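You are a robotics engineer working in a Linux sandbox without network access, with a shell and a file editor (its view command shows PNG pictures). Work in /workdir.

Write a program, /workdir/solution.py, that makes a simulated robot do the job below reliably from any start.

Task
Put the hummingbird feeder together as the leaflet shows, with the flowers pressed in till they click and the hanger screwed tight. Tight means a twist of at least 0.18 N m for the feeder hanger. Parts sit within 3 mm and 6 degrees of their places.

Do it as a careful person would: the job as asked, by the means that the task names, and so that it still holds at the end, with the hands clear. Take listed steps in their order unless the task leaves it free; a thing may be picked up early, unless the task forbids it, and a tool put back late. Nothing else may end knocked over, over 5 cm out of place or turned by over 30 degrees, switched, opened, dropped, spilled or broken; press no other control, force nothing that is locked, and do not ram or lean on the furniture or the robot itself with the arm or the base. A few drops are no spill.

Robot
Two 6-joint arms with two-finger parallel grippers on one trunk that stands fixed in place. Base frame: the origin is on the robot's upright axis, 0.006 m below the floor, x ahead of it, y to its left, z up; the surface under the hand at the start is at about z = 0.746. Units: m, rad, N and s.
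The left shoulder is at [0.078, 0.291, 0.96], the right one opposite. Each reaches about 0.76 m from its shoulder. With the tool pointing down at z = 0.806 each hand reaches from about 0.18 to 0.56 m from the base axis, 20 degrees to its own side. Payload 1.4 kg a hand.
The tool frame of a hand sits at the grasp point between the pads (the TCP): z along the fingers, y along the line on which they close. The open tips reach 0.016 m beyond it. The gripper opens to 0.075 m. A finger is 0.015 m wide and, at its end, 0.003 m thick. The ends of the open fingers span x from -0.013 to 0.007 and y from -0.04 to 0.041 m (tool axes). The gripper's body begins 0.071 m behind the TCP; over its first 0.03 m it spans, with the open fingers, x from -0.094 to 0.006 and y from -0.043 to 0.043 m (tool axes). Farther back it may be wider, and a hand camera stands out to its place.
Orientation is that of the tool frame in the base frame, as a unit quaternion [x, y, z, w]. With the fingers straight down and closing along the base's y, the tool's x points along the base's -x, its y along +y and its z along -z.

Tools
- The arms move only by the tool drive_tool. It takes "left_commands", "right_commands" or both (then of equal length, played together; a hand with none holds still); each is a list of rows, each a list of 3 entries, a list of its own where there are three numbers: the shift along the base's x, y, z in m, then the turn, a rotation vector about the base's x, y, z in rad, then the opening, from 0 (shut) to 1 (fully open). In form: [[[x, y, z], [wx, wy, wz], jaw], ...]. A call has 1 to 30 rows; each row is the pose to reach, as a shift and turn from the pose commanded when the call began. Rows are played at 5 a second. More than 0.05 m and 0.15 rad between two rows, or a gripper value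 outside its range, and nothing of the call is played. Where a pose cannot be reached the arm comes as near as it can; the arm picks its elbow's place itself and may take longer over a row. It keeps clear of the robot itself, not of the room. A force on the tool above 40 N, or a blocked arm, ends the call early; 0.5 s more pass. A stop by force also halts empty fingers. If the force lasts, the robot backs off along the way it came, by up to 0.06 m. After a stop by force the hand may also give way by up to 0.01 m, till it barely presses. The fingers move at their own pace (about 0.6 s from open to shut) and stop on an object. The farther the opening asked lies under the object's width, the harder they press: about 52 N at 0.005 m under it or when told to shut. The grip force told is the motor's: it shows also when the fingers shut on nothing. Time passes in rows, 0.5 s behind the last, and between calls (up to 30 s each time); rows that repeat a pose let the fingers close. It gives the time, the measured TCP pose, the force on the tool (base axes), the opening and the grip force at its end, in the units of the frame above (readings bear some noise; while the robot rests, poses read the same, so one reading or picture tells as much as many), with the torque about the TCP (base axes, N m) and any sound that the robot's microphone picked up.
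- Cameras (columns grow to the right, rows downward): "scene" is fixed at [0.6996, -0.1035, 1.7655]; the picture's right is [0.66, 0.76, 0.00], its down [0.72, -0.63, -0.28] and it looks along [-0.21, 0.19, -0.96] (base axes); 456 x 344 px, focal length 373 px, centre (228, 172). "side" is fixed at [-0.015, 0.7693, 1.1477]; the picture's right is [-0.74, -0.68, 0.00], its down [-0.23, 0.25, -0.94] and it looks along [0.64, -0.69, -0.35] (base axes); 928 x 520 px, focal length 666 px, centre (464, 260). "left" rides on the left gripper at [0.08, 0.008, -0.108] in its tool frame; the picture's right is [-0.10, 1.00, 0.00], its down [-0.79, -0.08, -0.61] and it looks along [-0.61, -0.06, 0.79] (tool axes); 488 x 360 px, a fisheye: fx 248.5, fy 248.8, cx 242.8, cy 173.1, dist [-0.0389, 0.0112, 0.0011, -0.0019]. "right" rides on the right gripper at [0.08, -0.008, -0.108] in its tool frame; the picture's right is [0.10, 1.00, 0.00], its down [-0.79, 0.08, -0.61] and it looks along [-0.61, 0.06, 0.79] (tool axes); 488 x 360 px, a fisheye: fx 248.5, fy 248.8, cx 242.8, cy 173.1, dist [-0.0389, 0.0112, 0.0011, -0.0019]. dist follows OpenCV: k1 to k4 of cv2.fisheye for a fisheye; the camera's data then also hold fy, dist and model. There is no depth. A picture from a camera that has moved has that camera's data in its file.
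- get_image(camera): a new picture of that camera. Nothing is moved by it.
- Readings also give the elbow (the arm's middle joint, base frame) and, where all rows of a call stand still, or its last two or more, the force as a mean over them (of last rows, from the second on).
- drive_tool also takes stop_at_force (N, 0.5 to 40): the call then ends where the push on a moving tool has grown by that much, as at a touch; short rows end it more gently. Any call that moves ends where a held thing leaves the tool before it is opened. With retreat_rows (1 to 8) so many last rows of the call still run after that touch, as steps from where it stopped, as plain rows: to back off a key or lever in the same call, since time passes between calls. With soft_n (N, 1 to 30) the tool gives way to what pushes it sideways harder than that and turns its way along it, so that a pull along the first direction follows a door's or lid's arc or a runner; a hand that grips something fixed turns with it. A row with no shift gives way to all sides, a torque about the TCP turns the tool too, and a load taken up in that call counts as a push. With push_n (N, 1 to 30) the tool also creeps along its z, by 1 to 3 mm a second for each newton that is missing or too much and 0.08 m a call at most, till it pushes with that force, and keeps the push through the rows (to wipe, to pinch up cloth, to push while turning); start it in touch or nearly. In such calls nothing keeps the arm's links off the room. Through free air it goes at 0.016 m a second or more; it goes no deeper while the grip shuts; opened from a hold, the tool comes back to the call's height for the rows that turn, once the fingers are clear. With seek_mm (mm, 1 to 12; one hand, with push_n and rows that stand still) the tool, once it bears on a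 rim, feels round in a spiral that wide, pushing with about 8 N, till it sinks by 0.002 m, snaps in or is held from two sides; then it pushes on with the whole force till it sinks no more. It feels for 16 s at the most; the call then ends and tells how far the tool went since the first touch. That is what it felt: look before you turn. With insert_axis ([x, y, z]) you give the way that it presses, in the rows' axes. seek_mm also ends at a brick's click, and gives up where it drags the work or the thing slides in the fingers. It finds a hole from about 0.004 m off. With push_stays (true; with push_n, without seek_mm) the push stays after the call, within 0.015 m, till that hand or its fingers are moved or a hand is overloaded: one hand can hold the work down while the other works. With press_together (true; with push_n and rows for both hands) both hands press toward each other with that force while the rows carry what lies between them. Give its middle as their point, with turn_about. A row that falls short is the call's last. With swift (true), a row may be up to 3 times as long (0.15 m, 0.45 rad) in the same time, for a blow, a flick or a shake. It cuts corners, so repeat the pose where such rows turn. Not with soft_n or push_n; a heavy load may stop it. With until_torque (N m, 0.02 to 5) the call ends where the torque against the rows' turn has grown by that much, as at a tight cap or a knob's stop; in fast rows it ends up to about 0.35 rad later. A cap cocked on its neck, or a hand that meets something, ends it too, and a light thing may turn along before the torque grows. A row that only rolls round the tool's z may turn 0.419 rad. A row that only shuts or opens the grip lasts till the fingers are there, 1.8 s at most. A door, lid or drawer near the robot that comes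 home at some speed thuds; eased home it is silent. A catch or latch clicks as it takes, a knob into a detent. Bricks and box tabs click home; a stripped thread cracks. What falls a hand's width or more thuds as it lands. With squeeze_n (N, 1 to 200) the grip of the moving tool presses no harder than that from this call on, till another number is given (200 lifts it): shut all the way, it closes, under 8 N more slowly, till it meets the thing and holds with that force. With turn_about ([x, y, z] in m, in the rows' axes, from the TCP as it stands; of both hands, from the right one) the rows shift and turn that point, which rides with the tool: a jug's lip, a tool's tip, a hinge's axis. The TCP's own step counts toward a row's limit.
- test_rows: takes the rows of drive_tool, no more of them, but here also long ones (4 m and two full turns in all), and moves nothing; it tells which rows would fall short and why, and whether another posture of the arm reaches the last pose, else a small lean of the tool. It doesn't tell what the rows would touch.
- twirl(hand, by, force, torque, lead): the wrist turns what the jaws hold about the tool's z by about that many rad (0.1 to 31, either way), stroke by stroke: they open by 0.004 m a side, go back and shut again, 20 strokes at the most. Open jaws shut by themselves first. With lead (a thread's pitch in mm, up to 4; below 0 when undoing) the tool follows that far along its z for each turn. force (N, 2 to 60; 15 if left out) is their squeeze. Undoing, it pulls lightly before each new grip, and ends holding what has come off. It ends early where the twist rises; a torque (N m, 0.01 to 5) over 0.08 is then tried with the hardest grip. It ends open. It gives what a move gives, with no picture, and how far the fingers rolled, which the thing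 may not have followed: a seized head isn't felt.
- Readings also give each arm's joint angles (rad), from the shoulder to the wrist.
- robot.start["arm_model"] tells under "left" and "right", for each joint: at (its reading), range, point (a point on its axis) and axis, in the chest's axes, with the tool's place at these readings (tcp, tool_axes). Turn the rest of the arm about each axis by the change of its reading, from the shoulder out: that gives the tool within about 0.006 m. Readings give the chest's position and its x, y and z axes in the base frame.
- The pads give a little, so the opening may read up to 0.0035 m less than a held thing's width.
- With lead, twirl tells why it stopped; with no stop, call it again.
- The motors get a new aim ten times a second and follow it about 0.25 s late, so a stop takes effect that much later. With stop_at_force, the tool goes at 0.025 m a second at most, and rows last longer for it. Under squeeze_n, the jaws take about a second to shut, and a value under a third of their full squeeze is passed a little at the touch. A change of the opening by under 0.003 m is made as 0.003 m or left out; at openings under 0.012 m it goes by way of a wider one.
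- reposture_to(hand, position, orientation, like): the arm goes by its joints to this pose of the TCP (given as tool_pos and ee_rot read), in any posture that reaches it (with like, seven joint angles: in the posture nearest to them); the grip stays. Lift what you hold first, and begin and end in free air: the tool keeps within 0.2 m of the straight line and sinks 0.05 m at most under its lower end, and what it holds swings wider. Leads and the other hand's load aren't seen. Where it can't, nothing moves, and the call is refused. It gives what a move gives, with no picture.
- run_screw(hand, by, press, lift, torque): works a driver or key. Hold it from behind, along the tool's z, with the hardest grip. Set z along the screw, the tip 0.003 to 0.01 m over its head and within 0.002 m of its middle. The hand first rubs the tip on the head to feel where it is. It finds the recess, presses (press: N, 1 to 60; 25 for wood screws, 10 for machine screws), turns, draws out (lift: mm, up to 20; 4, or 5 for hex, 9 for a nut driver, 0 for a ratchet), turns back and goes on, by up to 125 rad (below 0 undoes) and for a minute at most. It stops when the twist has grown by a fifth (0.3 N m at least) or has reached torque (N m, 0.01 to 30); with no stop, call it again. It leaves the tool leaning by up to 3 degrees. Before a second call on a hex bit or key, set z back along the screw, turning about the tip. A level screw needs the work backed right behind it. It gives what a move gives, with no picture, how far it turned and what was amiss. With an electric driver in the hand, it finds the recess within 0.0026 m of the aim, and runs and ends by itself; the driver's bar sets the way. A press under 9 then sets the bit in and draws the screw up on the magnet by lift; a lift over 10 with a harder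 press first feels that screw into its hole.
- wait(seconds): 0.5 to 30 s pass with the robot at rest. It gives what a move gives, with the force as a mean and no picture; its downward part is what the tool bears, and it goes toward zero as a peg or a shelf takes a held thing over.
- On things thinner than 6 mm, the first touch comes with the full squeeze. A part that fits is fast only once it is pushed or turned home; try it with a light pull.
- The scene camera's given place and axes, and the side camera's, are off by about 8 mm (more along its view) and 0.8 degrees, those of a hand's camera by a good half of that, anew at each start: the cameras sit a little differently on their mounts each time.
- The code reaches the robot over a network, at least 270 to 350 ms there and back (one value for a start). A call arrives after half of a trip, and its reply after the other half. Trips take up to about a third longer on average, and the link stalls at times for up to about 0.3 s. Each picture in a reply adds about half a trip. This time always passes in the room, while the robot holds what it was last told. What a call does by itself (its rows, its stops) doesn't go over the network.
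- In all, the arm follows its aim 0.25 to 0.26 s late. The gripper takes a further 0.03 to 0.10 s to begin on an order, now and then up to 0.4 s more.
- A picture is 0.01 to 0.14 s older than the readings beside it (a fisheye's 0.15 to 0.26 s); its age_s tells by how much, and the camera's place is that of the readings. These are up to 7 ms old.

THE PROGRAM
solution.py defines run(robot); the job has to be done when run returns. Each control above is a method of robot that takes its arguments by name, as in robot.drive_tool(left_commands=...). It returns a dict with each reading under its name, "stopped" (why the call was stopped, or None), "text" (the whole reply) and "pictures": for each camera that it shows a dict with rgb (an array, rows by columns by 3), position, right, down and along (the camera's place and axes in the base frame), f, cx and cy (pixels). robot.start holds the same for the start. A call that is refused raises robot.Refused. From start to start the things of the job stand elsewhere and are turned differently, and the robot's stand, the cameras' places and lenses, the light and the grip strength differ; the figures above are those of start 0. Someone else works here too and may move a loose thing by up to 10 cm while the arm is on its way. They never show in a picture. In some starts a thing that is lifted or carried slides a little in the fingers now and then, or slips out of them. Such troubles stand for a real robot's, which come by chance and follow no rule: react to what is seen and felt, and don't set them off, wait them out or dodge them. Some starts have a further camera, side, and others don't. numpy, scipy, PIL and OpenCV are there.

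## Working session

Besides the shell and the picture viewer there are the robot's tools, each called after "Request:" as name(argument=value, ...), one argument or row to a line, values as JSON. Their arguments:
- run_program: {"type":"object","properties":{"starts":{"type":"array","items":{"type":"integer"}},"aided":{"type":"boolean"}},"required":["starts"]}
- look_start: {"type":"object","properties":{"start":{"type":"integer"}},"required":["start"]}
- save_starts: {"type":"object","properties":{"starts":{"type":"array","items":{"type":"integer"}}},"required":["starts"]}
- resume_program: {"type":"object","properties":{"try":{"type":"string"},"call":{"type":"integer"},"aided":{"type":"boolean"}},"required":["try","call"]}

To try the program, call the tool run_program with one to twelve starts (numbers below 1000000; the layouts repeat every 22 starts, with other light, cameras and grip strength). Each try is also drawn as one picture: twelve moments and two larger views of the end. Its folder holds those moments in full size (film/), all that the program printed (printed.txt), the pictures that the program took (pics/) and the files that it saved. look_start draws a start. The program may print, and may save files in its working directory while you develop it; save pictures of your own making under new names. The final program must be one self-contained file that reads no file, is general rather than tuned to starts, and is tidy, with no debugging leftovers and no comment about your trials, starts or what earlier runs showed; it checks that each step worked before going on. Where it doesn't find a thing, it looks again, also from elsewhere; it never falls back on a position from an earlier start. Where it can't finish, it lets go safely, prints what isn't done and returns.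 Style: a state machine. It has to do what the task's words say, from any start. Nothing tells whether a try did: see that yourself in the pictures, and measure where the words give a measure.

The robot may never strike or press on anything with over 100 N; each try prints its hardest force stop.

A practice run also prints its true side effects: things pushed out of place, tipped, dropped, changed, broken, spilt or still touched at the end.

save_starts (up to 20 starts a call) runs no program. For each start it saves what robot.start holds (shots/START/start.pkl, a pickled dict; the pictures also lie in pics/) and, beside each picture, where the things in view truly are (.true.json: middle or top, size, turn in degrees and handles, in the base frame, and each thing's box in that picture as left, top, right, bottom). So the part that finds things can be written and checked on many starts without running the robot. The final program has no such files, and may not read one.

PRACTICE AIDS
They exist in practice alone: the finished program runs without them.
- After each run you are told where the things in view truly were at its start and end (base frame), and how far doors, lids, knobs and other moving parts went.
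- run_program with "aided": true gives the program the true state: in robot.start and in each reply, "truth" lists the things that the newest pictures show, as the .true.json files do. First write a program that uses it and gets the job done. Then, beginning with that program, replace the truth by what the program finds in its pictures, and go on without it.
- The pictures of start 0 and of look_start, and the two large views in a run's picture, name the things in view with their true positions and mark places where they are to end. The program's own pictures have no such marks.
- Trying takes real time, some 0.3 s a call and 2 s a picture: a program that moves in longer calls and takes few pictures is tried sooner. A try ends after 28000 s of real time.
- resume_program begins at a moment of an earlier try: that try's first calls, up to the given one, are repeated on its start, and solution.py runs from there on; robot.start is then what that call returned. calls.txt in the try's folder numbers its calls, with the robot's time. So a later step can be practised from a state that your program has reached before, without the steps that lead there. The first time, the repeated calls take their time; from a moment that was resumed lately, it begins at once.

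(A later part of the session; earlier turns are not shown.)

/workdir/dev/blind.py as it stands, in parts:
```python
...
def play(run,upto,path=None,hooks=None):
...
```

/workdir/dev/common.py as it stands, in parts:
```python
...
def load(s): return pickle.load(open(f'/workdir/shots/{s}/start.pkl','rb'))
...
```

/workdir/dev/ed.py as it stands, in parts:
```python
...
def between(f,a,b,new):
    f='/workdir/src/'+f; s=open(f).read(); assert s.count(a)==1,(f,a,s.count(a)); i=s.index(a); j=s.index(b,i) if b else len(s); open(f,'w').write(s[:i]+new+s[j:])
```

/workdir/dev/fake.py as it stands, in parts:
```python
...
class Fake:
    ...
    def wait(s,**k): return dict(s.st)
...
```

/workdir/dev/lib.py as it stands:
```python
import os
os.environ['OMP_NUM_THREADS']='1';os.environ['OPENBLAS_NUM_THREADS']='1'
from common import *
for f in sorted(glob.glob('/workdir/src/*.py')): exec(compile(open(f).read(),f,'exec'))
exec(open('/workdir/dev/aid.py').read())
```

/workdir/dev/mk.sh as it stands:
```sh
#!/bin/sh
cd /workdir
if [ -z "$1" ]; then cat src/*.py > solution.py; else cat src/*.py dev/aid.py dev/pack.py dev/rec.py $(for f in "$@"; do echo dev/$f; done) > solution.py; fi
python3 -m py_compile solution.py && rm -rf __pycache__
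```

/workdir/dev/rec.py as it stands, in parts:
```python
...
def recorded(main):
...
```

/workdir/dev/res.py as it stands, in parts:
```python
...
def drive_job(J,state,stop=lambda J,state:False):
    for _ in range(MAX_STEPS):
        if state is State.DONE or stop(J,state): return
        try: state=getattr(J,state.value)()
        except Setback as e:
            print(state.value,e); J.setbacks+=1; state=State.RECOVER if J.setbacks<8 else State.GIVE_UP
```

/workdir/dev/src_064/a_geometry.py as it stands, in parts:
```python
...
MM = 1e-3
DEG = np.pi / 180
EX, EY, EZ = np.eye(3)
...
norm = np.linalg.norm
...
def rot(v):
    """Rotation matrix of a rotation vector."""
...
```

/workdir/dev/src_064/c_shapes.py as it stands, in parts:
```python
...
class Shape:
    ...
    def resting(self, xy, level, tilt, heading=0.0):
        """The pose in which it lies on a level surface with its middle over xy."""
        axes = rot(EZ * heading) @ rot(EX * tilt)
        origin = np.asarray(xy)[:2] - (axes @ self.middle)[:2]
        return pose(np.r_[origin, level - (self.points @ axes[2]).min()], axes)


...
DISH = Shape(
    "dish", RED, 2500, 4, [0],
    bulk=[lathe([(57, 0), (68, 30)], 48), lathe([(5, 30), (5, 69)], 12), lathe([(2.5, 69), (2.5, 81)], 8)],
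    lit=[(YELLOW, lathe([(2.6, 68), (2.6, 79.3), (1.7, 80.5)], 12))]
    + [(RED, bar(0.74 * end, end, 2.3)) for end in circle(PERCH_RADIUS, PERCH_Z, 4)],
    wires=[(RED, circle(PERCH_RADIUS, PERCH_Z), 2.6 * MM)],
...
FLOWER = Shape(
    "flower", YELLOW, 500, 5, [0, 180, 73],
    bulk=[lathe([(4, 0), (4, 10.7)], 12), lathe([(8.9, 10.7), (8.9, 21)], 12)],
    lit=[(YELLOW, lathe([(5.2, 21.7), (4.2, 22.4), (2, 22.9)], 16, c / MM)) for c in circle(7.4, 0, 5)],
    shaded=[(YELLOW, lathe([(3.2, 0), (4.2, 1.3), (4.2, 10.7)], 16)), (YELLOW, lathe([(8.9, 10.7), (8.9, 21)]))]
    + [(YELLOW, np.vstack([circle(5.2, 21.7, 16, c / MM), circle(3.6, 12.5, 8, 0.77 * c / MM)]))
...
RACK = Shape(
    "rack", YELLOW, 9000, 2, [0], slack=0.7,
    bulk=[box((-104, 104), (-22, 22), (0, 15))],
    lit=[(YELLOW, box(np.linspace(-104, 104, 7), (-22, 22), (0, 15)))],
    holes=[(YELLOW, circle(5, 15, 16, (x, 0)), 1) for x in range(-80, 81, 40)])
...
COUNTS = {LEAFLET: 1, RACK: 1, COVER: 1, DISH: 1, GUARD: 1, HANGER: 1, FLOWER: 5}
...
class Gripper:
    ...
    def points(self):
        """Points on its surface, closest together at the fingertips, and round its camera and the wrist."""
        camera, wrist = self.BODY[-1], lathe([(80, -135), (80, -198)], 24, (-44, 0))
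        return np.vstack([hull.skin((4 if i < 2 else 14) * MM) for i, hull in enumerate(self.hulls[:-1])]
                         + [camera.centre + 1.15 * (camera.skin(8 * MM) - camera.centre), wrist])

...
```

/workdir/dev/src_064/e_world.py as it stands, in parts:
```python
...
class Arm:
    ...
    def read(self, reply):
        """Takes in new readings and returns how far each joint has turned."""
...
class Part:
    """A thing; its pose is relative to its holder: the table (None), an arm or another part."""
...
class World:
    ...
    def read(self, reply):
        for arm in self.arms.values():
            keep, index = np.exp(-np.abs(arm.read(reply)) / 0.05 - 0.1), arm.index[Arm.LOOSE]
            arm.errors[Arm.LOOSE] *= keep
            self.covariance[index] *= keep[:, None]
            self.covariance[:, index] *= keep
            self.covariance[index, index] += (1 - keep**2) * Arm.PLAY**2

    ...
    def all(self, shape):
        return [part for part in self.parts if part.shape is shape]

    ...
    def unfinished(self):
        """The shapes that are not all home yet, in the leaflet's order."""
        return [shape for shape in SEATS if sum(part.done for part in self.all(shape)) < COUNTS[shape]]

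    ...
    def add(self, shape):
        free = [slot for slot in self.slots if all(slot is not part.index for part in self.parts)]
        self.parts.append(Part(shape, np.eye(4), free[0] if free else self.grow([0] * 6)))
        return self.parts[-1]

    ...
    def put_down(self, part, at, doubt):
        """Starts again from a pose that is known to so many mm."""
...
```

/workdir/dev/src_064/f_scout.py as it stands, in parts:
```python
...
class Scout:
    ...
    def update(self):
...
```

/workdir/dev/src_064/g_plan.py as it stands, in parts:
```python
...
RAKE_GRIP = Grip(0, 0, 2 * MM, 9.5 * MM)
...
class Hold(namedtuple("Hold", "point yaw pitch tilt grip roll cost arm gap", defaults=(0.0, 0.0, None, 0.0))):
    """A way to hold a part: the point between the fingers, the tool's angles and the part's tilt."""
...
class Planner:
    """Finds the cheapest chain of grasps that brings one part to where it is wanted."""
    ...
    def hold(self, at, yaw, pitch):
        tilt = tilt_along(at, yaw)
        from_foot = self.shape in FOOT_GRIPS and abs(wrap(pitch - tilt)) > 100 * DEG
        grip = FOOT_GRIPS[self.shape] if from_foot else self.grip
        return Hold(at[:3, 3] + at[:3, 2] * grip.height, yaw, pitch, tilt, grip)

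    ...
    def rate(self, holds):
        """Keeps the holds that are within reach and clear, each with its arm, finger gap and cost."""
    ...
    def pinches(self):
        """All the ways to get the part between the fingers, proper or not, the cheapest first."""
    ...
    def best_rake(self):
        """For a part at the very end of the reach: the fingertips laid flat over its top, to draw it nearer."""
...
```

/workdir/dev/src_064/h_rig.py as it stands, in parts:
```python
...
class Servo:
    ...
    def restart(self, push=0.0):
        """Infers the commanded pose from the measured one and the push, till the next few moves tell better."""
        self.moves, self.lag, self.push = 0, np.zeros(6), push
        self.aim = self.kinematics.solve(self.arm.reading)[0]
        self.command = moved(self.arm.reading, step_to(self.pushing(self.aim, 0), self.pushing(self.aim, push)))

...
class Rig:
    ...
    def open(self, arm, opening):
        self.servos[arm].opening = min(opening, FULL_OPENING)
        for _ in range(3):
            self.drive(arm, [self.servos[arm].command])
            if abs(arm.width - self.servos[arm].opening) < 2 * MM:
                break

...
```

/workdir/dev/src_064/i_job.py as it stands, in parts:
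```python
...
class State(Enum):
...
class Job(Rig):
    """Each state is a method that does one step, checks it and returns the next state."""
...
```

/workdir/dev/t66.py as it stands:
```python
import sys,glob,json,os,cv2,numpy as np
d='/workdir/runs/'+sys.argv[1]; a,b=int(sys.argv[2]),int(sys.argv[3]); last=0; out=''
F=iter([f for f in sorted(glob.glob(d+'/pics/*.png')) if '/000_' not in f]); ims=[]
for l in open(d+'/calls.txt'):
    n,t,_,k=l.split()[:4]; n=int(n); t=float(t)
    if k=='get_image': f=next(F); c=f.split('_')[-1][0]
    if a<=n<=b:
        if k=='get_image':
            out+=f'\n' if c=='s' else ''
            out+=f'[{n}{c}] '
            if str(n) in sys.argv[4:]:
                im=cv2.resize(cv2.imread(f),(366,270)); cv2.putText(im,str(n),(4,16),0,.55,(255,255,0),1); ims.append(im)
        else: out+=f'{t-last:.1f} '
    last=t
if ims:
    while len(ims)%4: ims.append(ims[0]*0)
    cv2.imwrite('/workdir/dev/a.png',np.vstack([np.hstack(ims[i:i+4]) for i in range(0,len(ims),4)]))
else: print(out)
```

View /workdir/dev/a.png

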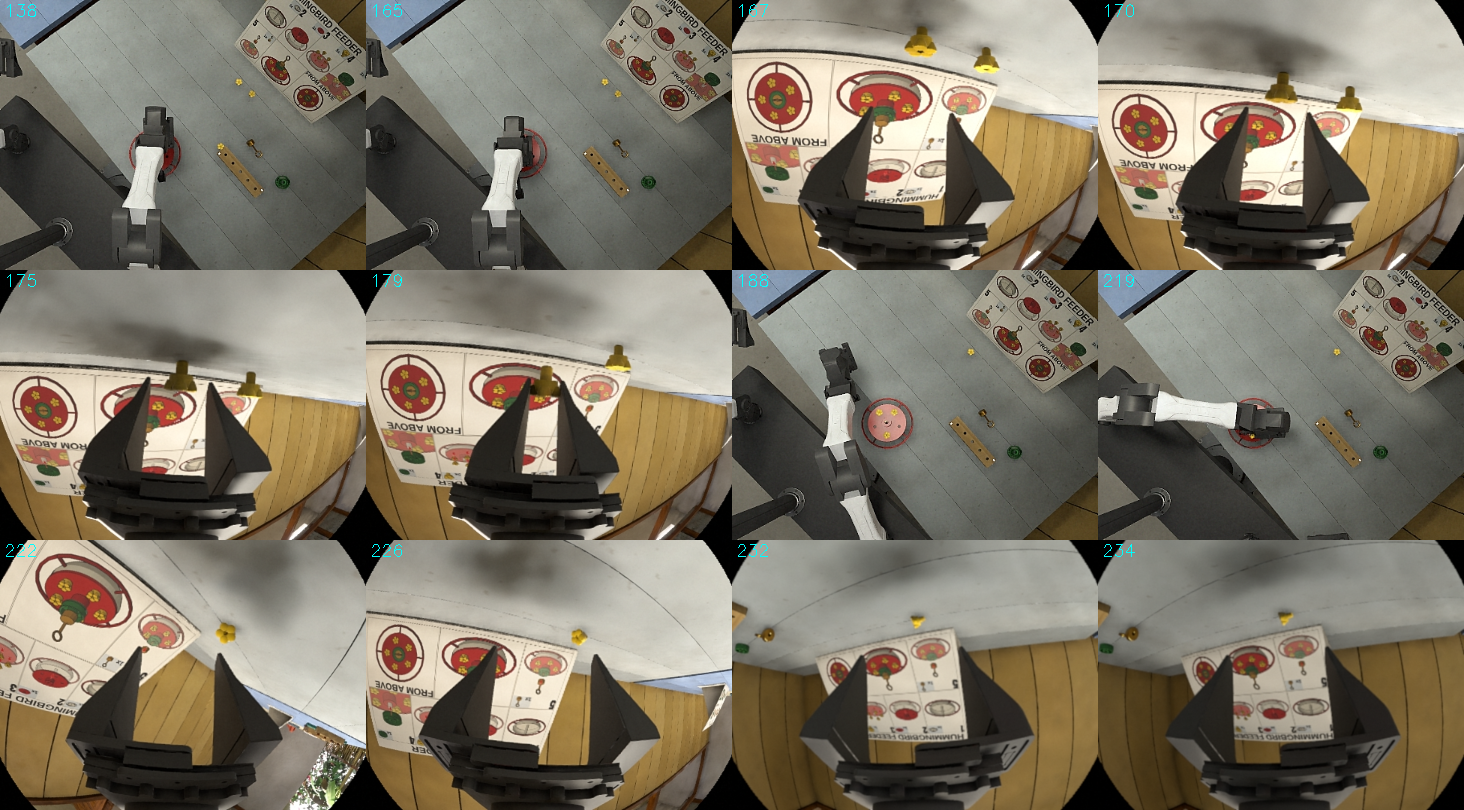

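```bash
cd /workdir/dev; cat rec.py aid.py pack.py; cat snap.py; cat blind.py | head -50; ls ../runs/*/log.pkl | wc -l
```

```text
import pickle, time, traceback, sys
np.set_printoptions(precision=2, suppress=True, linewidth=170)
class Recorder:
    def __init__(s, robot):
        s.r=robot; s.start=robot.start; s.Refused=robot.Refused; s.log=[('start',{},robot.start)]; s.last=robot.start; s.truth=[t for t in robot.start.get('truth',[]) if t['name'] in KIND]
    def __getattr__(s, name):
        def f(**k):
            try: r=getattr(s.r,name)(**k)
            except s.Refused as e:
                s.log.append((name,k,str(e))); raise
            s.log.append((name,k,r))
            if name!='get_image': s.last=r
            if r.get('truth'): s.truth=[t for t in r['truth'] if t['name'] in KIND]
            return r
        return f
OUT=None; REC=None
def say(*a):
    print(len(REC.log)-1,*a,file=OUT or sys.stdout,flush=True)
def recorded(main):
    def run(robot):
        global OUT,REC
        REC=Recorder(robot); live=getattr(robot,'replay',None) is not True
        if live: OUT=open('o.txt','w')
        try: main(REC)
        except Exception:
            say(traceback.format_exc()); print(traceback.format_exc()[-200:])
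        finally:
            if live: pickle.dump(REC.log,open('log.pkl','wb')); pickle.dump(SNAPS,open('snaps.pkl','wb')); OUT.close()
    return run
def extra(r):
    known=('t','text','pictures','truth','chest position','chest axes')
    return {k:v for k,v in r.items() if k not in known and not k.startswith(('left_','right_')) and 'allow' not in k and v is not None}
KIND={'feeder dish':DISH,'feeder cover':COVER,'feeder flower':FLOWER,'ant guard':GUARD,'feeder hanger':HANGER}
def true_pose(t):
    R=rot(EZ*t['yaw']*DEG)@rot(EX*t['tilt']*DEG)
    return pose(np.array(t['centre'])-R@KIND[t['name']].middle,R)
def draw(pic,items,S=3):
    im=cv2.resize(np.clip(pic.rgb,0,255).astype(np.uint8),None,fx=S,fy=S,interpolation=cv2.INTER_CUBIC)
    for px,col in items:
        for u in px: cv2.circle(im,tuple(int(v) for v in np.round(((u+0.5)*S-0.5)*16)),12,col,-1,cv2.LINE_AA,4)
    return im
def pack(W):
    """the world as plain data"""
    ref=lambda h: None if h is None else h.name if isinstance(h,Arm) else W.parts.index(h)
    used=np.flatnonzero(np.diag(W.covariance)>0); C=W.covariance[np.ix_(used,used)]
    return dict(n=len(W.covariance),used=used,cov=C[np.triu_indices(len(used))],table=W.table,stands={k:v[0].copy() for k,v in W.stands.items()},
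        arms={h:{k:np.copy(getattr(a,k)) for k in('errors','joints','backlash','reading','width')} for h,a in W.arms.items()},
        parts=[dict(vars(p),shape=p.shape.name,holder=ref(p.holder)) for p in W.parts])
"""restore(run,n) -> (Job, Picture) in the current src, as the run's program had it when picture n came"""
from lib import *
import sys,functools
@functools.lru_cache(1)
def snaps(run):
    f=rundir(run)+'/snaps.pkl'
    if not os.path.exists(f):
        import replay,io,contextlib
        ns=replay.program(rundir(run)+'/solution.py'); exec(open('/workdir/dev/pack.py').read(),ns); S={}; pic=ns['Rig'].picture
        def g(s,c): r=pic(s,c); S[ns['RP'].i]=ns['pack'](s.world); return r
        ns['Rig'].picture=g
        with contextlib.redirect_stdout(io.StringIO()): replay.play(run,ns)
        pickle.dump(S,open(f,'wb'))
    return pickle.load(open(f,'rb')),getlog(run)
def restore(run,n):
    S,L=snaps(run); s=S[n]; J=Job(type('R',(),dict(start=L[0][2]))); W=J.world; k=len(s['used'])
    C=np.zeros((k,k)); C[np.triu_indices(k)]=s['cov']; C=C+np.triu(C,1).T; W.covariance=np.zeros((s['n'],)*2); W.covariance[np.ix_(s['used'],s['used'])]=C
    W.table=s['table']
    for k,v in s['stands'].items(): W.stands[k][0][:]=v
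    for h,a in s['arms'].items():
        for k,v in a.items(): setattr(W.arms[h],k,v.copy() if v.ndim else float(v))
        J.servos[W.arms[h]].restart()
    W.parts=[Part(None,None,None) for _ in s['parts']]
    for p,d in zip(W.parts,s['parts']):
        vars(p).update(d); p.shape={q.name:q for q in COUNTS}[d['shape']]; h=d['holder']; p.holder=None if h is None else W.arms[h] if isinstance(h,str) else W.parts[h]
    c=L[n][1]['camera']; P=Picture(c,L[n][2]['pictures'][c]); W.aim(P); J.truth=[t for t in L[n][2].get('truth',[]) if t['name'] in KIND]
    return J,P
def overlay(fit,size=300,wide=.62):
    P=fit.picture; t=Trace(P,fit.shape,fit.pose,fit.hidden); off,st=P.edges(t.px,t.normals,t.colours,2); ok=(np.abs(off)<.8)&(st>2.5)
    c=(t.px.max(0)+t.px.min(0))/2; q=np.ptp(t.px,axis=0).max()*wide+4; k=size/2/q
    im=cv2.warpAffine(np.clip(P.rgb*1.3,0,255).astype(np.uint8),np.array([[k,0,size/2-k*c[0]],[0,k,size/2-k*c[1]]]),(size,size),flags=cv2.INTER_CUBIC)
    for u,o in zip(t.px,ok): cv2.circle(im,tuple(int(v) for v in ((u-c)*k+size/2)*16),20,(0,255,255) if o else (255,0,255),-1,cv2.LINE_AA,4)
    return im
if __name__=='__main__':
    ims=[];lab=[]
    for a in sys.argv[2:]:
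        n,k=a.split(':'); J,P=restore(sys.argv[1],int(n))
        for p,f in J.world.see(P).items():
            if p.shape.name[0] in k and f.share>.15: ims.append(overlay(f)); lab.append(f'{n} {f.support:.2f}')
    sheet(ims,min(4,len(ims)),labels=lab)
"""blind.py RUN upto [program]: replays an unrecorded run from its pictures alone; moves are taken as perfect."""
import os
os.environ['OMP_NUM_THREADS']='1';os.environ['OPENBLAS_NUM_THREADS']='1'
from common import *
import sys
class End(BaseException): pass
def play(run,upto,path=None,hooks=None):
    d=rundir(run); ns={}
    code=open(path or d+'/solution.py').read()+''.join(open('/workdir/dev/'+f).read() for f in ('aid.py','pack.py','rec.py','trace.py'))
    exec(compile(code,'prog','exec'),ns)
    calls=[l.split() for l in open(d+'/calls.txt')]; js=[j for j in sorted(glob.glob(d+'/pics/*.json')) if '/000_' not in j and 'true' not in j]
    pics=list(zip([int(c[0]) for c in calls if c[3]=='get_image'],js))
    class R:
        replay=True; n=0
        class Refused(Exception): pass
        start=load(run.split('start')[1]); last=dict(start,stopped=None,text='')
        def get_image(s,camera):
            s.n,j=pics.pop(0)
            if s.n>upto: raise End()
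            if camera not in os.path.basename(j): print('DIVERGED',camera,j); raise End()
            p=json.load(open(j)); p['rgb']=cv2.imread(j[:-4]+'png')[...,::-1]
            if camera!='scene':
                W=ns['JOB'].world; arm=W.arms[camera]; s.put(arm,ns['Picture'](camera,p).given@ns['inv'](arm.given_mount)); W.read(s.last)
            return dict(pictures={camera:p})
        def put(s,arm,T):
            s.last=L=dict(s.last); h=arm.name; q=np.array(L[h+'_joint angles']); q[ns['Kinematics'].USED]=arm.kinematics.solve(T)[0]
            L[h+'_joint angles']=q; L[h+'_tool_pos']=T[:3,3]; L[h+'_ee_rot']=ns['Rotation'].from_matrix(T[:3,:3]).as_quat()
        def drive_tool(s,**k):
            J=ns['JOB']; arm=J.world.arms['left' if 'left_commands' in k else 'right']; sv=J.servos[arm]
            s.put(arm,arm.kinematics.chain(sv.aim)[0]); L=s.last; h=arm.name
            if 'squeeze_n' in k: L[h+'_grip_width']={'dish':.0099,'cover':.0306,'flower':.022}.get(J.part.shape.name,ns['GRIPS'][J.part.shape].width-.002)
            elif not J.holding or sv.opening>0: L[h+'_grip_width']=sv.opening
            L[h+'_grasp_force']=50; L['heard']='snap' if sv.push>6 else None
            return L
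    r=ns['RP']=R(); ns['say']=lambda *a:print(r.n,*a)
    if hooks: hooks(ns)
    try: ns['run'](r)
    except End: pass
    return ns
if __name__=='__main__': play(sys.argv[1],int(sys.argv[2]),*sys.argv[3:])
210
```

```bash
cd /workdir/dev; cat > t67.py <<'E'
import glob,re,pickle,numpy as np
for o in sorted(glob.glob('/workdir/runs/*/o.txt')):
    ns=[int(l.split()[0]) for l in open(o) if 'SETBACK approach the flower is not where' in l]
    if not ns: continue
    try: L=pickle.load(open(o[:-5]+'log.pkl','rb'))
    except Exception: continue
    st=L[0][2]; ch=np.array(st['chest position']); B=[np.array(st['arm_model'][h]['point'][0])+ch for h in('left','right')]
    reach=lambda c:min(np.linalg.norm((np.array(c)-b)[:2]) for b in B)
    fl=lambda i:[t for t in L[i][2].get('truth',[]) if 'flower' in t['name']] if isinstance(L[i][2],dict) else []
    for n in ns[:2]:
        s=max(i for i in range(n) if L[i][0]=='get_image' and L[i][1]['camera']=='scene')
        nxt=[i for i in range(n,len(L)) if L[i][0]=='get_image' and L[i][1]['camera']=='scene'][:1]
        A=fl(s); Z=[t for i in range(n,(nxt or [n])[0]+1) if L[i][0]=='get_image' for t in fl(i)]
        new=[t for t in Z if A and min(np.linalg.norm(np.subtract(t['centre'],a['centre'])) for a in A)>.01]
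        if not new: continue
        t=new[0]; gone=[a for a in A if min(np.linalg.norm(np.subtract(z['centre'],a['centre'])) for z in Z)>.005] or A
        a=min(gone,key=lambda a:np.linalg.norm(np.subtract(t['centre'],a['centre'])))
        print(o.split('/')[3],n,'moved %.0f mm'%(1e3*np.linalg.norm(np.subtract(t['centre'],a['centre']))),'tilt',a['tilt'],'->',t['tilt'],'reach %.3f -> %.3f'%(reach(a['centre']),reach(t['centre'])))
E
python3 t67.py; python3 blind.py 064_start7042 235 | awk '$1>=219' | cut -c1-170
```

```text
018_start12 113 moved 88 mm tilt 0 -> 180 reach 0.372 -> 0.329
019_start15 177 moved 66 mm tilt 0 -> 180 reach 0.594 -> 0.577
019_start19 110 moved 70 mm tilt 0 -> 180 reach 0.348 -> 0.341
022_start10 93 moved 67 mm tilt 0 -> 180 reach 0.341 -> 0.397
023_start37 63 moved 69 mm tilt 0 -> 180 reach 0.332 -> 0.350
023_start42 177 moved 72 mm tilt 0 -> 180 reach 0.585 -> 0.536
036_start5017 199 moved 60 mm tilt 0 -> 180 reach 0.644 -> 0.585
036_start5023 206 moved 82 mm tilt 0 -> 180 reach 0.547 -> 0.594
036_start5031 230 moved 54 mm tilt 180 -> 180 reach 0.492 -> 0.462
040_start5016 232 moved 80 mm tilt 180 -> 180 reach 0.406 -> 0.404
041_start6007 95 moved 85 mm tilt 0 -> 180 reach 0.330 -> 0.310
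041_start6011 76 moved 77 mm tilt 0 -> 72 reach 0.333 -> 0.259
041_start6012 240 moved 75 mm tilt 180 -> 180 reach 0.484 -> 0.551
042_start6047 156 moved 88 mm tilt 0 -> 180 reach 0.355 -> 0.415
044_start7026 160 moved 89 mm tilt 0 -> 180 reach 0.547 -> 0.603
054_start8026 234 moved 56 mm tilt 180 -> 180 reach 0.477 -> 0.484
058_start8048 116 moved 103 mm tilt 0 -> 72 reach 0.388 -> 0.346
058_start8051 218 moved 71 mm tilt 0 -> 180 reach 0.634 -> 0.563
058_start8054 107 moved 85 mm tilt 0 -> 72 reach 0.391 -> 0.388Traceback (most recent call last):
  File "/workdir/dev/blind.py", line 40, in <module>
    if __name__=='__main__': play(sys.argv[1],int(sys.argv[2]),*sys.argv[3:])
                             ~~~~^^^^^^^^^^^^^^^^^^^^^^^^^^^^^^^^^^^^^^^^^^^^
  File "/workdir/dev/blind.py", line 13, in play
    class R:
    ...<20 lines>...
            return L
  File "/workdir/dev/blind.py", line 16, in R
    start=load(run.split('start')[1]); last=dict(start,stopped=None,text='')
  File "/workdir/dev/common.py", line 2, in load
    def load(s): return pickle.load(open(f'/workdir/shots/{s}/start.pkl','rb'))
                                    ~~~~^^^^^^^^^^^^^^^^^^^^^^^^^^^^^^^^^^^^^^
FileNotFoundError: [Errno 2] No such file or directory: '/workdir/shots/7042/start.pkl'
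```

Request:
save_starts(
  starts=[7042],
)

```text
shots/7042: start.pkl, pics/000_scene.true.json, pics/000_right.true.json, pics/000_left.true.json, pics/000_side.true.json
```

```bash
cd /workdir/dev; sed -n '/^class Gripper/,$p' ../src/c_shapes.py; grep -n "FLOWER = " -A8 ../src/c_shapes.py; grep -n "def tool_axes" -A6 ../src/*.py; grep -l "== RAKE" ../runs/*/o.txt
```

```text
class Gripper:
    """The gripper's solids and its fingers' outline in the tool frame, at one opening."""

    name, fold, middle = "gripper", 0, np.zeros(3)
    EDGE = np.array([[-58, 0.8, -46.5], [-16.2, 0.2, 1.7], [-3.7, 0.1, 14.9], [6.2, 0.3, 15.8],
                     [6.8, 2.7, 15.5], [6.6, 7.6, -11.5], [6.3, 23.0, -47.7]]) * MM
    TIP = np.array([[7, 0, 16], [7, 2.7, 16], [-3, 0, 16], [-3, 2.7, 16],
                    [7, 0, -11.5], [7, 7.6, -11.5], [-28, 0, -11.5], [-24, 7.6, -11.5]]) * MM
    ROOT = np.vstack([TIP[4:], box((7, -68), (0, 24), (-48, -52))])
    BODY = [Hull(box((-94, 6), (-52, 52), (-71, -110))),
            Hull(lathe([(32, -110), (32, -200)], 12, (-44, 0))),
            Hull(bar(np.array([-20, 0, -118]) * MM, np.array([87, 0, -118]) * MM, 6)),
            Hull(np.vstack([box((71, 103), (-20, 20), (-118,)), box((87,), (-20, 20), (-102, -134))]))]

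    def __init__(self, width):
        self.width = width
        fingers = [Hull((corners + EY * width / 2) * [1, side, 1])
                   for corners in (self.TIP, self.ROOT) for side in (1, -1)]
        span = width / 2 / MM + 24
        self.hulls = fingers + [Hull(box((7, -94), (-span, span), (-52, -72)))] + self.BODY

    @cached_property
    def points(self):
        """Points on its surface, closest together at the fingertips, and round its camera and the wrist."""
        camera, wrist = self.BODY[-1], lathe([(80, -135), (80, -198)], 24, (-44, 0))
        return np.vstack([hull.skin((4 if i < 2 else 14) * MM) for i, hull in enumerate(self.hulls[:-1])]
                         + [camera.centre + 1.15 * (camera.skin(8 * MM) - camera.centre), wrist])

    def outline(self, eye, focal):
        points, out = [], []
        for side in (1, -1):
            edge = (self.EDGE + EY * self.width / 2) * [1, side, 1]
            for a, b, count in zip(edge, edge[1:], (7, 8, 4, 2, 9, 10)):
                p = np.linspace(a, b, count + 2)[1:-1]
                points.append(p)
                out.append(side * unit(cross(b - a, p - eye)))
        points = np.vstack(points)
        return points, np.vstack(out), np.full(len(points), DARK)


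@lru_cache(maxsize=None)
def gripper_by_tenths(tenths):
    return Gripper(tenths * 0.1 * MM)


def gripper_at(width):
    return gripper_by_tenths(round(width / (0.1 * MM)))


174:FLOWER = Shape(
175-    "flower", YELLOW, 500, 5, [0, 180, 73],
176-    bulk=[lathe([(4, 0), (4, 10.7)], 12), lathe([(8.9, 10.7), (8.9, 21)], 12)],
177-    lit=[(YELLOW, lathe([(5.2, 21.7), (4.2, 22.4), (2, 22.9)], 16, c / MM)) for c in circle(7.4, 0, 5)],
178-    shaded=[(YELLOW, lathe([(3.2, 0), (4.2, 1.3), (4.2, 10.7)], 16)), (YELLOW, lathe([(8.9, 10.7), (8.9, 21)]))]
179-    + [(YELLOW, np.vstack([circle(5.2, 21.7, 16, c / MM), circle(3.6, 12.5, 8, 0.77 * c / MM)]))
180-       for c in circle(7.4, 0, 5)],
181-    holes=[(YELLOW, circle(2.2, 22, 10), 1)], brim=lathe([(12, 21), (12, 23)]))
182-GUARD = Shape(
../src/a_geometry.py:110:def tool_axes(yaw, pitch, roll=0.0):
../src/a_geometry.py-111-    """Fingers down, tipped forward by pitch (the camera goes under), heading along yaw."""
../src/a_geometry.py-112-    return rot(EZ * yaw) @ rot(-EY * pitch) @ np.diag([-1.0, 1.0, -1.0]) @ rot(EZ * roll)
../src/a_geometry.py-113-
../src/a_geometry.py-114-
../src/a_geometry.py-115-# ---------------------------------------------------------------------------
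../src/a_geometry.py-116-# Arm kinematics
../runs/020_start20/o.txt
../runs/021_start20/o.txt
../runs/022_start20/o.txt
../runs/024_start130/o.txt
../runs/030_start64/o.txt
```

```bash
cd /workdir/dev; cat > t68.py <<'E'
from lib import *
from common import load
J=Job(type('R',(),dict(start=load(7042)))); W=J.world; W.table=0.7415
print('table',W.table,[a.kinematics.base for a in J.arms], J.arms[0].kinematics.range.round(2).tolist())
k=J.arms[0].kinematics; print(k.points.round(3),k.wrist)
f=W.add(FLOWER); d=W.add(DISH); W.put_down(d,DISH.resting((.34,-.03),W.table,0),2); W.table=.7415
r=W.add(RACK); W.put_down(r,RACK.resting((.47,-.3),W.table,0,70*DEG),2); W.table=.7415
for tilt,head in ((0,0),(180,0),(73,0),(73,90),(73,180),(73,270)):
    out=[]
    for far in np.arange(.70,.78,.005):
        p=k.base[:2]+far*np.array([np.cos(-.35),np.sin(-.35)])
        f.local=FLOWER.resting(p,W.table,tilt*DEG,head*DEG); P=Planner(W,f)
        out.append('h' if next(P.pinches(),None) else 'r' if P.best_rake() else '.')
    print(tilt,head,''.join(out))
print(W.reach(np.array([.77,.005])))
E
python3 t68.py; grep -A14 "== RAKE" ../runs/030_start64/o.txt | head -40 | cut -c1-150
```

```text
table 0.7415 [array([0.06 , 0.3  , 0.919]), array([ 0.06 , -0.3  ,  0.919])] [[-2.58, 3.02], [-1.54, 2.06], [0.03, 3.05], [-1.54, 1.54], [0.03, 3.11], [-2.06, 2.06]]
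[[0.06  0.3   0.919]
 [0.08  0.3   0.96 ]
 [0.08  0.3   1.224]
 [0.325 0.3   1.284]
 [0.399 0.3   1.323]
 [0.434 0.3   1.284]] [-0.044   0.     -0.1663]
0 0 hhhhhhhhrrr......
180 0 hhhrrrrrrrr......
73 0 hhhrrrrrrrr......
73 90 hhhrrrrrrr.......
73 180 hhhrrrrrrrrr.....
73 270 hhhhrrrrrrrrr....
0.7688465386538461
611 == RAKE cover cpu 106 t 938
615 look l72 C85 | [717 -230 768] t0 e[8 7 6] T0
619 look l75 C80 | [716 -231 768] t0 e[7 6 6] T0
620 push 0 dev [-0.7 -10.7 2.5] F [-0 -0 0] M -0.01
621 push 1 dev [-0.4 -11.0 1.5] F [-1 -0 1] M -0.02
622 push 1 dev [1.0 -12.3 2.4] F [2 0 1] M -0.04
623 push 0 dev [-0.2 -12.3 2.6] F [0 0 0] M -0.01
625 scout right l75 C89 | miss  [675 -240 768] t0 e[7 6 6] T0
625 == CHOOSE cover cpu 107 t 963
626 scout scene l80 d90 C95 a60 | miss  [674 -241 768] t0 e[6 5 6] T0
626 == APPROACH cover cpu 107 t 963
628 scout right l77 C90 | miss  [674 -241 768] t0 e[6 5 6] T0
628 pick cover r [674 -241 776] y0 p35 t-0 r0 g20 c0.3
628 == GRASP cover cpu 107 t 969
633 look l84 C80 | [674 -241 768] t0 e[2 5 6] T0
```

```bash
cd /workdir/dev; python3 blind.py 064_start7042 240 | awk '$1>=219' | cut -c1-170; cat >> t68.py <<'E'
for roll in (-75,75,-90,90,180,135,-135):
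  for swing in (-15,-8,0,8,15):
    best=(0,)
    for far in np.arange(.72,.79,.001):
        p=np.r_[k.base[:2]+far*np.array([np.cos(-.35),np.sin(-.35)]),W.table+.026]
        H=P.rate([Hold(p,-.35+swing*DEG,pitch*DEG,0,RAKE_GRIP,roll*DEG,8) for pitch in range(58,82,2)])
        H=[h for h in H if h.arm is J.arms[0]]
        if H: best=(round(far,3),round(H[0].pitch/DEG))
    print(roll,swing,best,end=' | ')
  print()
E
python3 t68.py | tail -7
```

```text
219 scout scene l80 r90 d93 a80 | miss  [358 -72 779] t0
219 == APPROACH flower cpu 43 t 0
222 removed flower [746 -72 744]
222 adopt? flower 0.90 [780 9 753] 74
222 scout right l64 f91 | miss  -
222 removed flower [746 -72 744]
222 !! SETBACK approach the flower is not where it was
222 pinch flower r [746 -72 761] y26 p56 t0 r-28 g20 c5.6
approach: the flower is not where it was
222 == RECOVER flower cpu 47 t 0
222 push 0 dev [0.0 0.0 0.0] F [-0 0 0] M -0.01
226 adopt? flower 0.65 [766 -8 751] 72
226 scout right l74 f59 | miss  -
226 == SEARCH flower cpu 48 t 0
226 known a[572 -437 752] t0; h[596 -285 753] t102; f[775 1 752] t72
226 == CHOOSE flower cpu 48 t 0
227 scout scene l80 r92 d96 c98 a87 | miss  -
227 == APPROACH flower cpu 49 t 0
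227 !! SETBACK approach no way to take up the flower
227 pick flower None
approach: no way to take up the flower
227 == RECOVER flower cpu 49 t 0
227 push 0 dev [0.0 0.0 0.0] F [-0 0 0] M -0.01
232 adopt? flower 0.76 [772 0 752] 72
232 scout left l73 a84 F77 h59 | miss  [772 -0 752] t73
232 == SEARCH flower cpu 50 t 0
232 known a[572 -437 751] t0; h[596 -285 753] t102; f[772 -0 752] t73
232 == CHOOSE flower cpu 50 t 0
DIVERGED scene /workdir/runs/064_start7042/pics/268_left.json
-75 -15 (np.float64(0.732), 72) | -75 -8 (np.float64(0.744), 72) | -75 0 (np.float64(0.754), 72) | -75 8 (np.float64(0.76), 72) | -75 15 (np.float64(0.761), 72) | 
75 -15 (np.float64(0.761), 72) | 75 -8 (np.float64(0.76), 72) | 75 0 (np.float64(0.754), 72) | 75 8 (np.float64(0.744), 72) | 75 15 (np.float64(0.732), 72) | 
-90 -15 (np.float64(0.73), 68) | -90 -8 (np.float64(0.742), 68) | -90 0 (np.float64(0.752), 68) | -90 8 (np.float64(0.759), 68) | -90 15 (np.float64(0.76), 68) | 
90 -15 (np.float64(0.76), 68) | 90 -8 (np.float64(0.759), 68) | 90 0 (np.float64(0.753), 68) | 90 8 (np.float64(0.742), 68) | 90 15 (np.float64(0.73), 68) | 
180 -15 (0,) | 180 -8 (0,) | 180 0 (0,) | 180 8 (0,) | 180 15 (0,) | 
135 -15 (0,) | 135 -8 (0,) | 135 0 (0,) | 135 8 (0,) | 135 15 (0,) | 
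-135 -15 (0,) | -135 -8 (0,) | -135 0 (0,) | -135 8 (0,) | -135 15 (0,) | 
```

```bash
cd /workdir/dev; python3 - <<'E'
from ed import *
between('g_plan.py','''        ways = product(self.world.arms.values(), range(58, 76, 2), (-75, 75))''','''        return min(holds, key=lambda hold: hold.cost, default=None)


''','''        holds = []
        for arm in self.world.arms.values() if self.world.reach(top) > 0.64 else []:
            bearing = arm.kinematics.bearing(top)
            holds += self.rate([
                Hold(top - short * MM * rot(EZ * bearing)[:, 0], bearing - side * swing * DEG, pitch * DEG, 0,
                     RAKE_GRIP, side * 75 * DEG, 8 + 2 * short)
                for pitch, side, swing, short in product(range(58, 76, 2), (-1, 1), (0, 12), (0, 3, 6, 9))])
''')
E
python3 t68.py | head -14 | tail -7; cat > x_far.py <<'E'
def main(robot):
    J=Job(robot); J.clicks=4; J.run()
run=recorded(main)
E
./mk.sh trace.py x_far.py
```

```text
0 0 hhhhhhhhrrrrrrr..
180 0 hhhrrrrrrrrrrrr..
73 0 hhhrrrrrrrrrrr...
73 90 hhhrrrrrrrrrr....
73 180 hhhrrrrrrrrrrrr..
73 270 hhhhrrrrrrrrrrrr.
0.7688465386538461
```

```bash
cd /workdir/dev; cat res.py; python3 - <<'E' >/dev/null
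import blind,pickle
ns=blind.play('064_start7042',232)
pickle.dump(ns['pack'](ns['JOB'].world),open('/workdir/dev/w7042.pkl','wb'))
E
ls -la w7042.pkl
```

```text
def restored(robot,run,n):
    """a live Job with the world of that run's picture n"""
    D='/workdir/runs/'+run; S=pickle.load(open(D+'/snaps.pkl','rb')); L=pickle.load(open(D+'/log.pkl','rb')); s=S[n]
    robot.start=L[0][2]; robot.log[0]=L[0]; J=Job(robot); W=J.world; k=len(s['used'])
    for h,a in W.arms.items():
        cmd=a.reading.copy()
        for name,kw,p in L[1:n]:
            if name=='drive_tool':
                robot.last=p; a.read(p)
                if h+'_commands' in kw:
                    row=kw[h+'_commands'][-1]; cmd=a.reading.copy() if p['stopped'] else moved(cmd,np.r_[row[0],row[1]]); J.servos[a].opening=row[2]*FULL_OPENING
        J.servos[a].restart(); J.servos[a].command=cmd
    C=np.zeros((k,k)); C[np.triu_indices(k)]=s['cov']; C=C+np.triu(C,1).T; W.covariance=np.zeros((s['n'],)*2); W.covariance[np.ix_(s['used'],s['used'])]=C
    W.table=s['table']
    for k,v in s['stands'].items(): W.stands[k][0][:]=v
    for h,a in s['arms'].items():
        for k,v in a.items(): setattr(W.arms[h],k,v.copy() if v.ndim else float(v))
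    W.parts=[Part(None,None,None) for _ in s['parts']]
    for p,d in zip(W.parts,s['parts']):
        vars(p).update(d); p.shape={q.name:q for q in COUNTS}[d['shape']]; h=d['holder']; p.holder=None if h is None else W.arms[h] if isinstance(h,str) else W.parts[h]
        p.index=next(q for q in W.slots if q[0]==p.index[0])
        if isinstance(p.holder,Arm): J.part=p; J.arm=p.holder
    return J
def drive_job(J,state,stop=lambda J,state:False):
    for _ in range(MAX_STEPS):
        if state is State.DONE or stop(J,state): return
        try: state=getattr(J,state.value)()
        except Setback as e:
            print(state.value,e); J.setbacks+=1; state=State.RECOVER if J.setbacks<8 else State.GIVE_UP
-rw-r--r-- 1 agent agent 119056 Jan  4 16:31 w7042.pkl
```

```bash
cd /workdir/dev; cat > x_far.py <<'E'
def main(robot):
    now=robot.wait(seconds=0.5); s=pickle.load(open('/workdir/dev/w7042.pkl','rb'))
    robot.start=pickle.load(open('/workdir/shots/7042/start.pkl','rb')); robot.log[0]=('start',{},robot.start); J=Job(robot); W=J.world; k=len(s['used'])
    C=np.zeros((k,k)); C[np.triu_indices(k)]=s['cov']; C=C+np.triu(C,1).T; W.covariance=np.zeros((s['n'],)*2); W.covariance[np.ix_(s['used'],s['used'])]=C
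    W.table=s['table']
    for k,v in s['stands'].items(): W.stands[k][0][:]=v
    for h,a in s['arms'].items():
        for k,v in a.items(): setattr(W.arms[h],k,v.copy() if v.ndim else float(v))
        W.arms[h].read(now); J.servos[W.arms[h]].restart()
    W.parts=[Part(None,None,None) for _ in s['parts']]
    for p,d in zip(W.parts,s['parts']):
        vars(p).update(d); p.shape={q.name:q for q in COUNTS}[d['shape']]; h=d['holder']; p.holder=None if h is None else W.arms[h] if isinstance(h,str) else W.parts[h]
        p.index=next(q for q in W.slots if q[0]==p.index[0])
    J.part=next(p for p in W.all(FLOWER) if not p.done); J.clicks=4
    drive_job(J,State.CHOOSE,lambda J,s:FLOWER not in J.world.unfinished())
run=recorded(main)
E
./mk.sh trace.py res.py x_far.py
```

```text
(no output)
```

Request:
resume_program(
  try="064_start7042",
  call=232,
  aided=true,
)

```text
start 7042: the program ran to its end; ended at 665 s after 117 calls; force stops 0; side effects: none; picture: runs/066_start7042/film.png
truly, at the start (base frame, m): feeder dish middle [0.49, -0.049, 0.782], turned 84.0 degrees; feeder cover middle [0.557, 0.22, 0.757], turned -96.0 degrees; ant guard middle [0.575, -0.434, 0.75], turned 156.0 degrees; feeder flower middle [0.518, -0.185, 0.753], turned -111.0 degrees; feeder flower middle [0.434, -0.416, 0.753], turned 87.0 degrees; feeder flower middle [0.744, -0.135, 0.753], turned -86.0 degrees; feeder flower middle [0.361, -0.205, 0.753], turned -26.0 degrees; feeder flower middle [0.746, -0.068, 0.753], turned -141.0 degrees; feeder hanger middle [0.599, -0.282, 0.751], turned -10.0 degrees
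truly, at the end (base frame, m): feeder dish middle [0.34, -0.032, 0.782], turned 99.0 degrees; feeder cover middle [0.341, -0.032, 0.78], turned -135.0 degrees; ant guard middle [0.575, -0.434, 0.75], turned 156.0 degrees; feeder flower middle [0.309, -0.064, 0.776], turned -81.0 degrees; feeder flower middle [0.385, -0.025, 0.776], turned 149.0 degrees; feeder flower middle [0.361, -0.072, 0.776], turned -71.0 degrees; feeder flower middle [0.348, 0.012, 0.776], turned 3.0 degrees; feeder flower middle [0.301, -0.012, 0.776], turned 120.0 degrees; feeder hanger middle [0.599, -0.282, 0.751], turned -10.0 degrees
rake the flower has not slid along with the fingertips
rake the flower has not slid along with the fingertips
```

```bash
cd /workdir/dev; head -75 ../runs/066_start7042/o.txt | cut -c1-140
```

```text
1 == CHOOSE flower cpu 1 t 434
2 scout scene l80 r92 d95 c98 a88 | miss  [772 -0 752] t73 e[2 -5 1] T72
2 == APPROACH flower cpu 1 t 434
5 scout right l70 F93 | miss  [770 1 752] t73 e[0 -4 1] T72
5 pinch flower r [771 -7 770] y34 p72 t0 r-75 g16 c21.1
5 == RAKE flower cpu 2 t 448
7 look l72 F93 | [770 1 752] t73 e[0 -4 1] T72
9 look l72 F93 | [770 1 752] t73 e[0 -4 1] T72
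10 push 0 dev [-0.1 -1.1 -3.1] F [-2 -0 0] M 0.0
11 push 1 dev [-5.0 -2.4 -19.6] F [1 0 -1] M 0.04
12 push 1 dev [-5.2 -0.9 -18.7] F [0 0 -0] M 0.03
13 push 0 dev [-1.5 1.3 -4.2] F [-1 -0 0] M 0.02
15 removed flower [731 -16 749]
15 adopt? flower 0.70 [756 47 752] 73
15 scout right l70 f72 | miss  -
15 !! SETBACK rake the flower has not slid along with the fingertips
15 == RECOVER flower cpu 4 t 467
16 push 0 dev [0.2 0.8 -4.7] F [0 -0 -0] M 0.01
17 == SEARCH flower cpu 4 t 472
17 known a[572 -437 751] t0 e[-3 -3 1] T0; h[596 -285 753] t102 e[-3 -3 2] T102; f[756 48 752] t73 e[0 1 1] T72
17 == CHOOSE flower cpu 4 t 472
18 scout scene l80 r90 d82 c98 a82 | miss  -
18 == APPROACH flower cpu 5 t 472
21 scout left l72 F74 | miss  [755 45 752] t73 e[-1 -2 1] T72
21 pinch flower l [750 51 770] y-32 p60 t0 r75 g20 c10.6
21 == RAKE flower cpu 5 t 486
24 look l74 F86 | [755 45 752] t72 e[-1 -2 1] T72
26 look l75 F87 | [755 44 752] t72 e[-1 -3 1] T72
27 push 0 dev [-0.2 -1.0 1.7] F [-1 1 1] M 0.0
28 push 1 dev [-0.5 -1.7 -1.3] F [-4 1 2] M -0.01
29 push 1 dev [-8.2 2.1 -17.3] F [1 -1 -1] M 0.03
30 push 0 dev [-4.1 -0.5 -4.8] F [0 0 -0] M 0.02
32 removed flower [722 65 749]
32 adopt? flower 0.86 [739 58 754] 180
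32 scout left l76 f86 | miss  -
32 !! SETBACK rake the flower has not slid along with the fingertips
32 == RECOVER flower cpu 8 t 506
33 push 0 dev [-2.4 -0.7 -2.8] F [1 -0 -1] M -0.02
34 == SEARCH flower cpu 8 t 512
34 known a[572 -437 752] t0 e[-3 -3 2] T0; h[596 -285 753] t102 e[-3 -3 2] T102; f[738 58 755] t180 e[1 -3 2] T180
34 == CHOOSE flower cpu 8 t 512
35 scout scene l81 r91 d96 c98 a88 | miss  -
35 == APPROACH flower cpu 9 t 512
37 scout left l70 F87 | miss  [737 59 755] t180 e[0 -2 2] T180
37 pinch flower l [738 58 770] y-32 p58 t0 r75 g20 c9.8
37 == RAKE flower cpu 9 t 515
39 look l76 F86 | [737 59 755] t180 e[0 -2 2] T180
43 look l76 F81 | [737 59 755] t180 e[0 -2 2] T180
44 push 0 dev [-0.3 -0.7 0.1] F [-3 2 1] M -0.05
45 push 1 dev [0.9 1.5 -1.2] F [-0 -0 2] M 0.01
46 push 1 dev [0.2 -1.3 0.2] F [1 -1 0] M 0.01
47 push 0 dev [-0.2 -0.3 0.9] F [-0 0 0] M -0.01
49 scout left l76 F85 | miss  [693 80 755] t180 e[0 -2 2] T180
49 == CHOOSE flower cpu 10 t 537
50 scout scene l80 r91 d96 c98 a85 | miss  [693 80 755] t180 e[0 -2 2] T180
50 == APPROACH flower cpu 10 t 537
52 scout left l78 F88 | miss  [694 79 755] t180 e[1 -3 2] T180
52 pinch flower l [693 80 753] y-19 p50 t0 r0 g20 c1.5
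52 == GRASP flower cpu 11 t 543
55 look l80 F77 | [694 79 755] t180 e[1 -3 2] T180
58 look l82 F77 | [694 79 755] t180 e[1 -3 2] T180
60 shut [21.8] 49.9
62 look l77 F69 | [692 79 782] t177 e[0 -2 2] T180
62 == SET_DOWN flower cpu 12 t 558
64 scout left l84 d70 r57 F67 f61 a89 | miss  [460 140 784] t178 e[0 -0 2] T180
65 push 0 dev [-1.9 -0.3 0.1] F [0 -0 0] M 0.0
66 push 0 dev [-3.6 -0.5 -1.5] F [-0 0 1] M -0.05
67 push 0 dev [-3.8 -1.1 -0.4] F [-0 1 2] M -0.03
70 scout left l75 d66 r61 F88 f78 f61 a69 | miss  [455 140 755] t180 e[0 -0 2] T180
70 == CHOOSE flower cpu 13 t 574
71 scout scene l80 r91 d94 c97 a83 | miss  [455 140 755] t180 e[0 -0 2] T180
71 == APPROACH flower cpu 13 t 574
73 scout left d83 F76 | miss  [455 139 755] t180 e[0 -1 2] T180
73 pick flower l [455 140 754] y60 p-30 t180 r0 g20 c1.2
73 == GRASP flower cpu 17 t 584
```

```bash
cd /workdir/dev; python3 - <<'E'
from ed import *
between('g_plan.py','''        holds = []
        for arm in self.world.arms.values() if''','''        return min(holds, key=lambda hold: hold.cost, default=None)


''','''        if self.world.reach(top) < 0.64:
            return None
        bearings = [arm.kinematics.bearing(top) for arm in self.world.arms.values()]
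        ways = product(bearings, range(58, 76, 2), (-1, 1), (0, 12), (0, 3, 6, 9))
        holds = self.rate([
            Hold(top - short * MM * rot(EZ * bearing)[:, 0], bearing - side * swing * DEG, pitch * DEG, 0, RAKE_GRIP,
                 side * 75 * DEG, 8 + swing / 12 + 2 * short) for bearing, pitch, side, swing, short in ways])
''')
E
tail -18 ../src/g_plan.py; ./mk.sh; awk 'length>120' ../solution.py; python3 t66.py 064_start7048 290 495; python3 ends.py 064
```

```text
            if self.best_drop(pick, pick.point[2] - foot, max(self.world.reach(pick.point) - 0.05, 0.45)):
                return pick
        return None

    def best_rake(self):
        """For a part at the very end of the reach: the fingertips laid flat over its top, to draw it nearer."""
        points = apply(self.world.pose(self.part), self.shape.points)
        top = points[points[:, 2] > points[:, 2].max() - 2 * MM].mean(0) + EZ * 4 * MM
        if self.world.reach(top) < 0.64:
            return None
        bearings = [arm.kinematics.bearing(top) for arm in self.world.arms.values()]
        ways = product(bearings, range(58, 76, 2), (-1, 1), (0, 12), (0, 3, 6, 9))
        holds = self.rate([
            Hold(top - short * MM * rot(EZ * bearing)[:, 0], bearing - side * swing * DEG, pitch * DEG, 0, RAKE_GRIP,
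                 side * 75 * DEG, 8 + swing / 12 + 2 * short) for bearing, pitch, side, swing, short in ways])
        return min(holds, key=lambda hold: hold.cost, default=None)


5.0 [291r] 3.5 [293r] 2.3 1.2 1.2 1.2 [298r] 1.4 1.3 1.2 1.2 [303r] 2.9 1.2 2.2 [307r] 4.7 [309r] 2.6 [311r] 1.6 1.2 [314r] 1.6 1.2 1.3 2.0 2.2 1.6 1.3 3.0 [323r] 
[324s] 8.9 [326r] 3.5 [328r] 2.2 1.3 1.2 [332r] 2.6 1.2 2.2 [336r] 10.6 [338r] 2.3 2.1 1.6 1.2 3.0 [344r] 
[345s] 7.3 2.0 3.9 [349l] 3.5 [351l] 2.2 1.3 1.2 1.2 [356l] 2.8 1.3 2.2 [360l] 4.1 [362l] 2.8 [364l] 1.6 1.2 [367l] 1.6 2.2 1.4 1.3 1.6 2.9 2.8 2.2 1.6 1.2 5.7 [379l] 2.1 1.2 1.2 1.2 2.4 1.2 1.6 2.9 2.8 2.3 1.6 1.2 5.7 [393l] 2.0 2.4 1.2 1.6 2.9 2.8 2.3 1.7 1.2 5.7 [404l] 2.1 1.2 2.4 1.8 1.6 2.0 2.0 2.0 2.1 2.0 1.4 1.7 1.2 5.7 [419l] 2.0 2.4 1.2 1.7 2.0 2.0 2.1 2.0 2.0 1.4 1.7 1.2 5.7 [433l] 2.0 2.4 1.2 1.7 2.0 2.0 2.0 2.1 2.0 1.4 1.6 1.2 5.7 [447l] 2.0 2.4 1.2 1.6 2.1 2.0 2.0 2.1 2.0 1.4 1.8 1.2 5.6 [461l] 3.3 3.3 1.4 1.4 1.2 1.7 1.6 2.2 5.2 4.7 [472r] 
[473s] [474l] 2.6 [476r] 5.5 5.3 [479l] 6.5 2.4 1.2 1.7 1.4 1.4 1.4 1.6 1.2 4.5 5.4 4.3 [492r] 3.7 [494r] 5.8 
```

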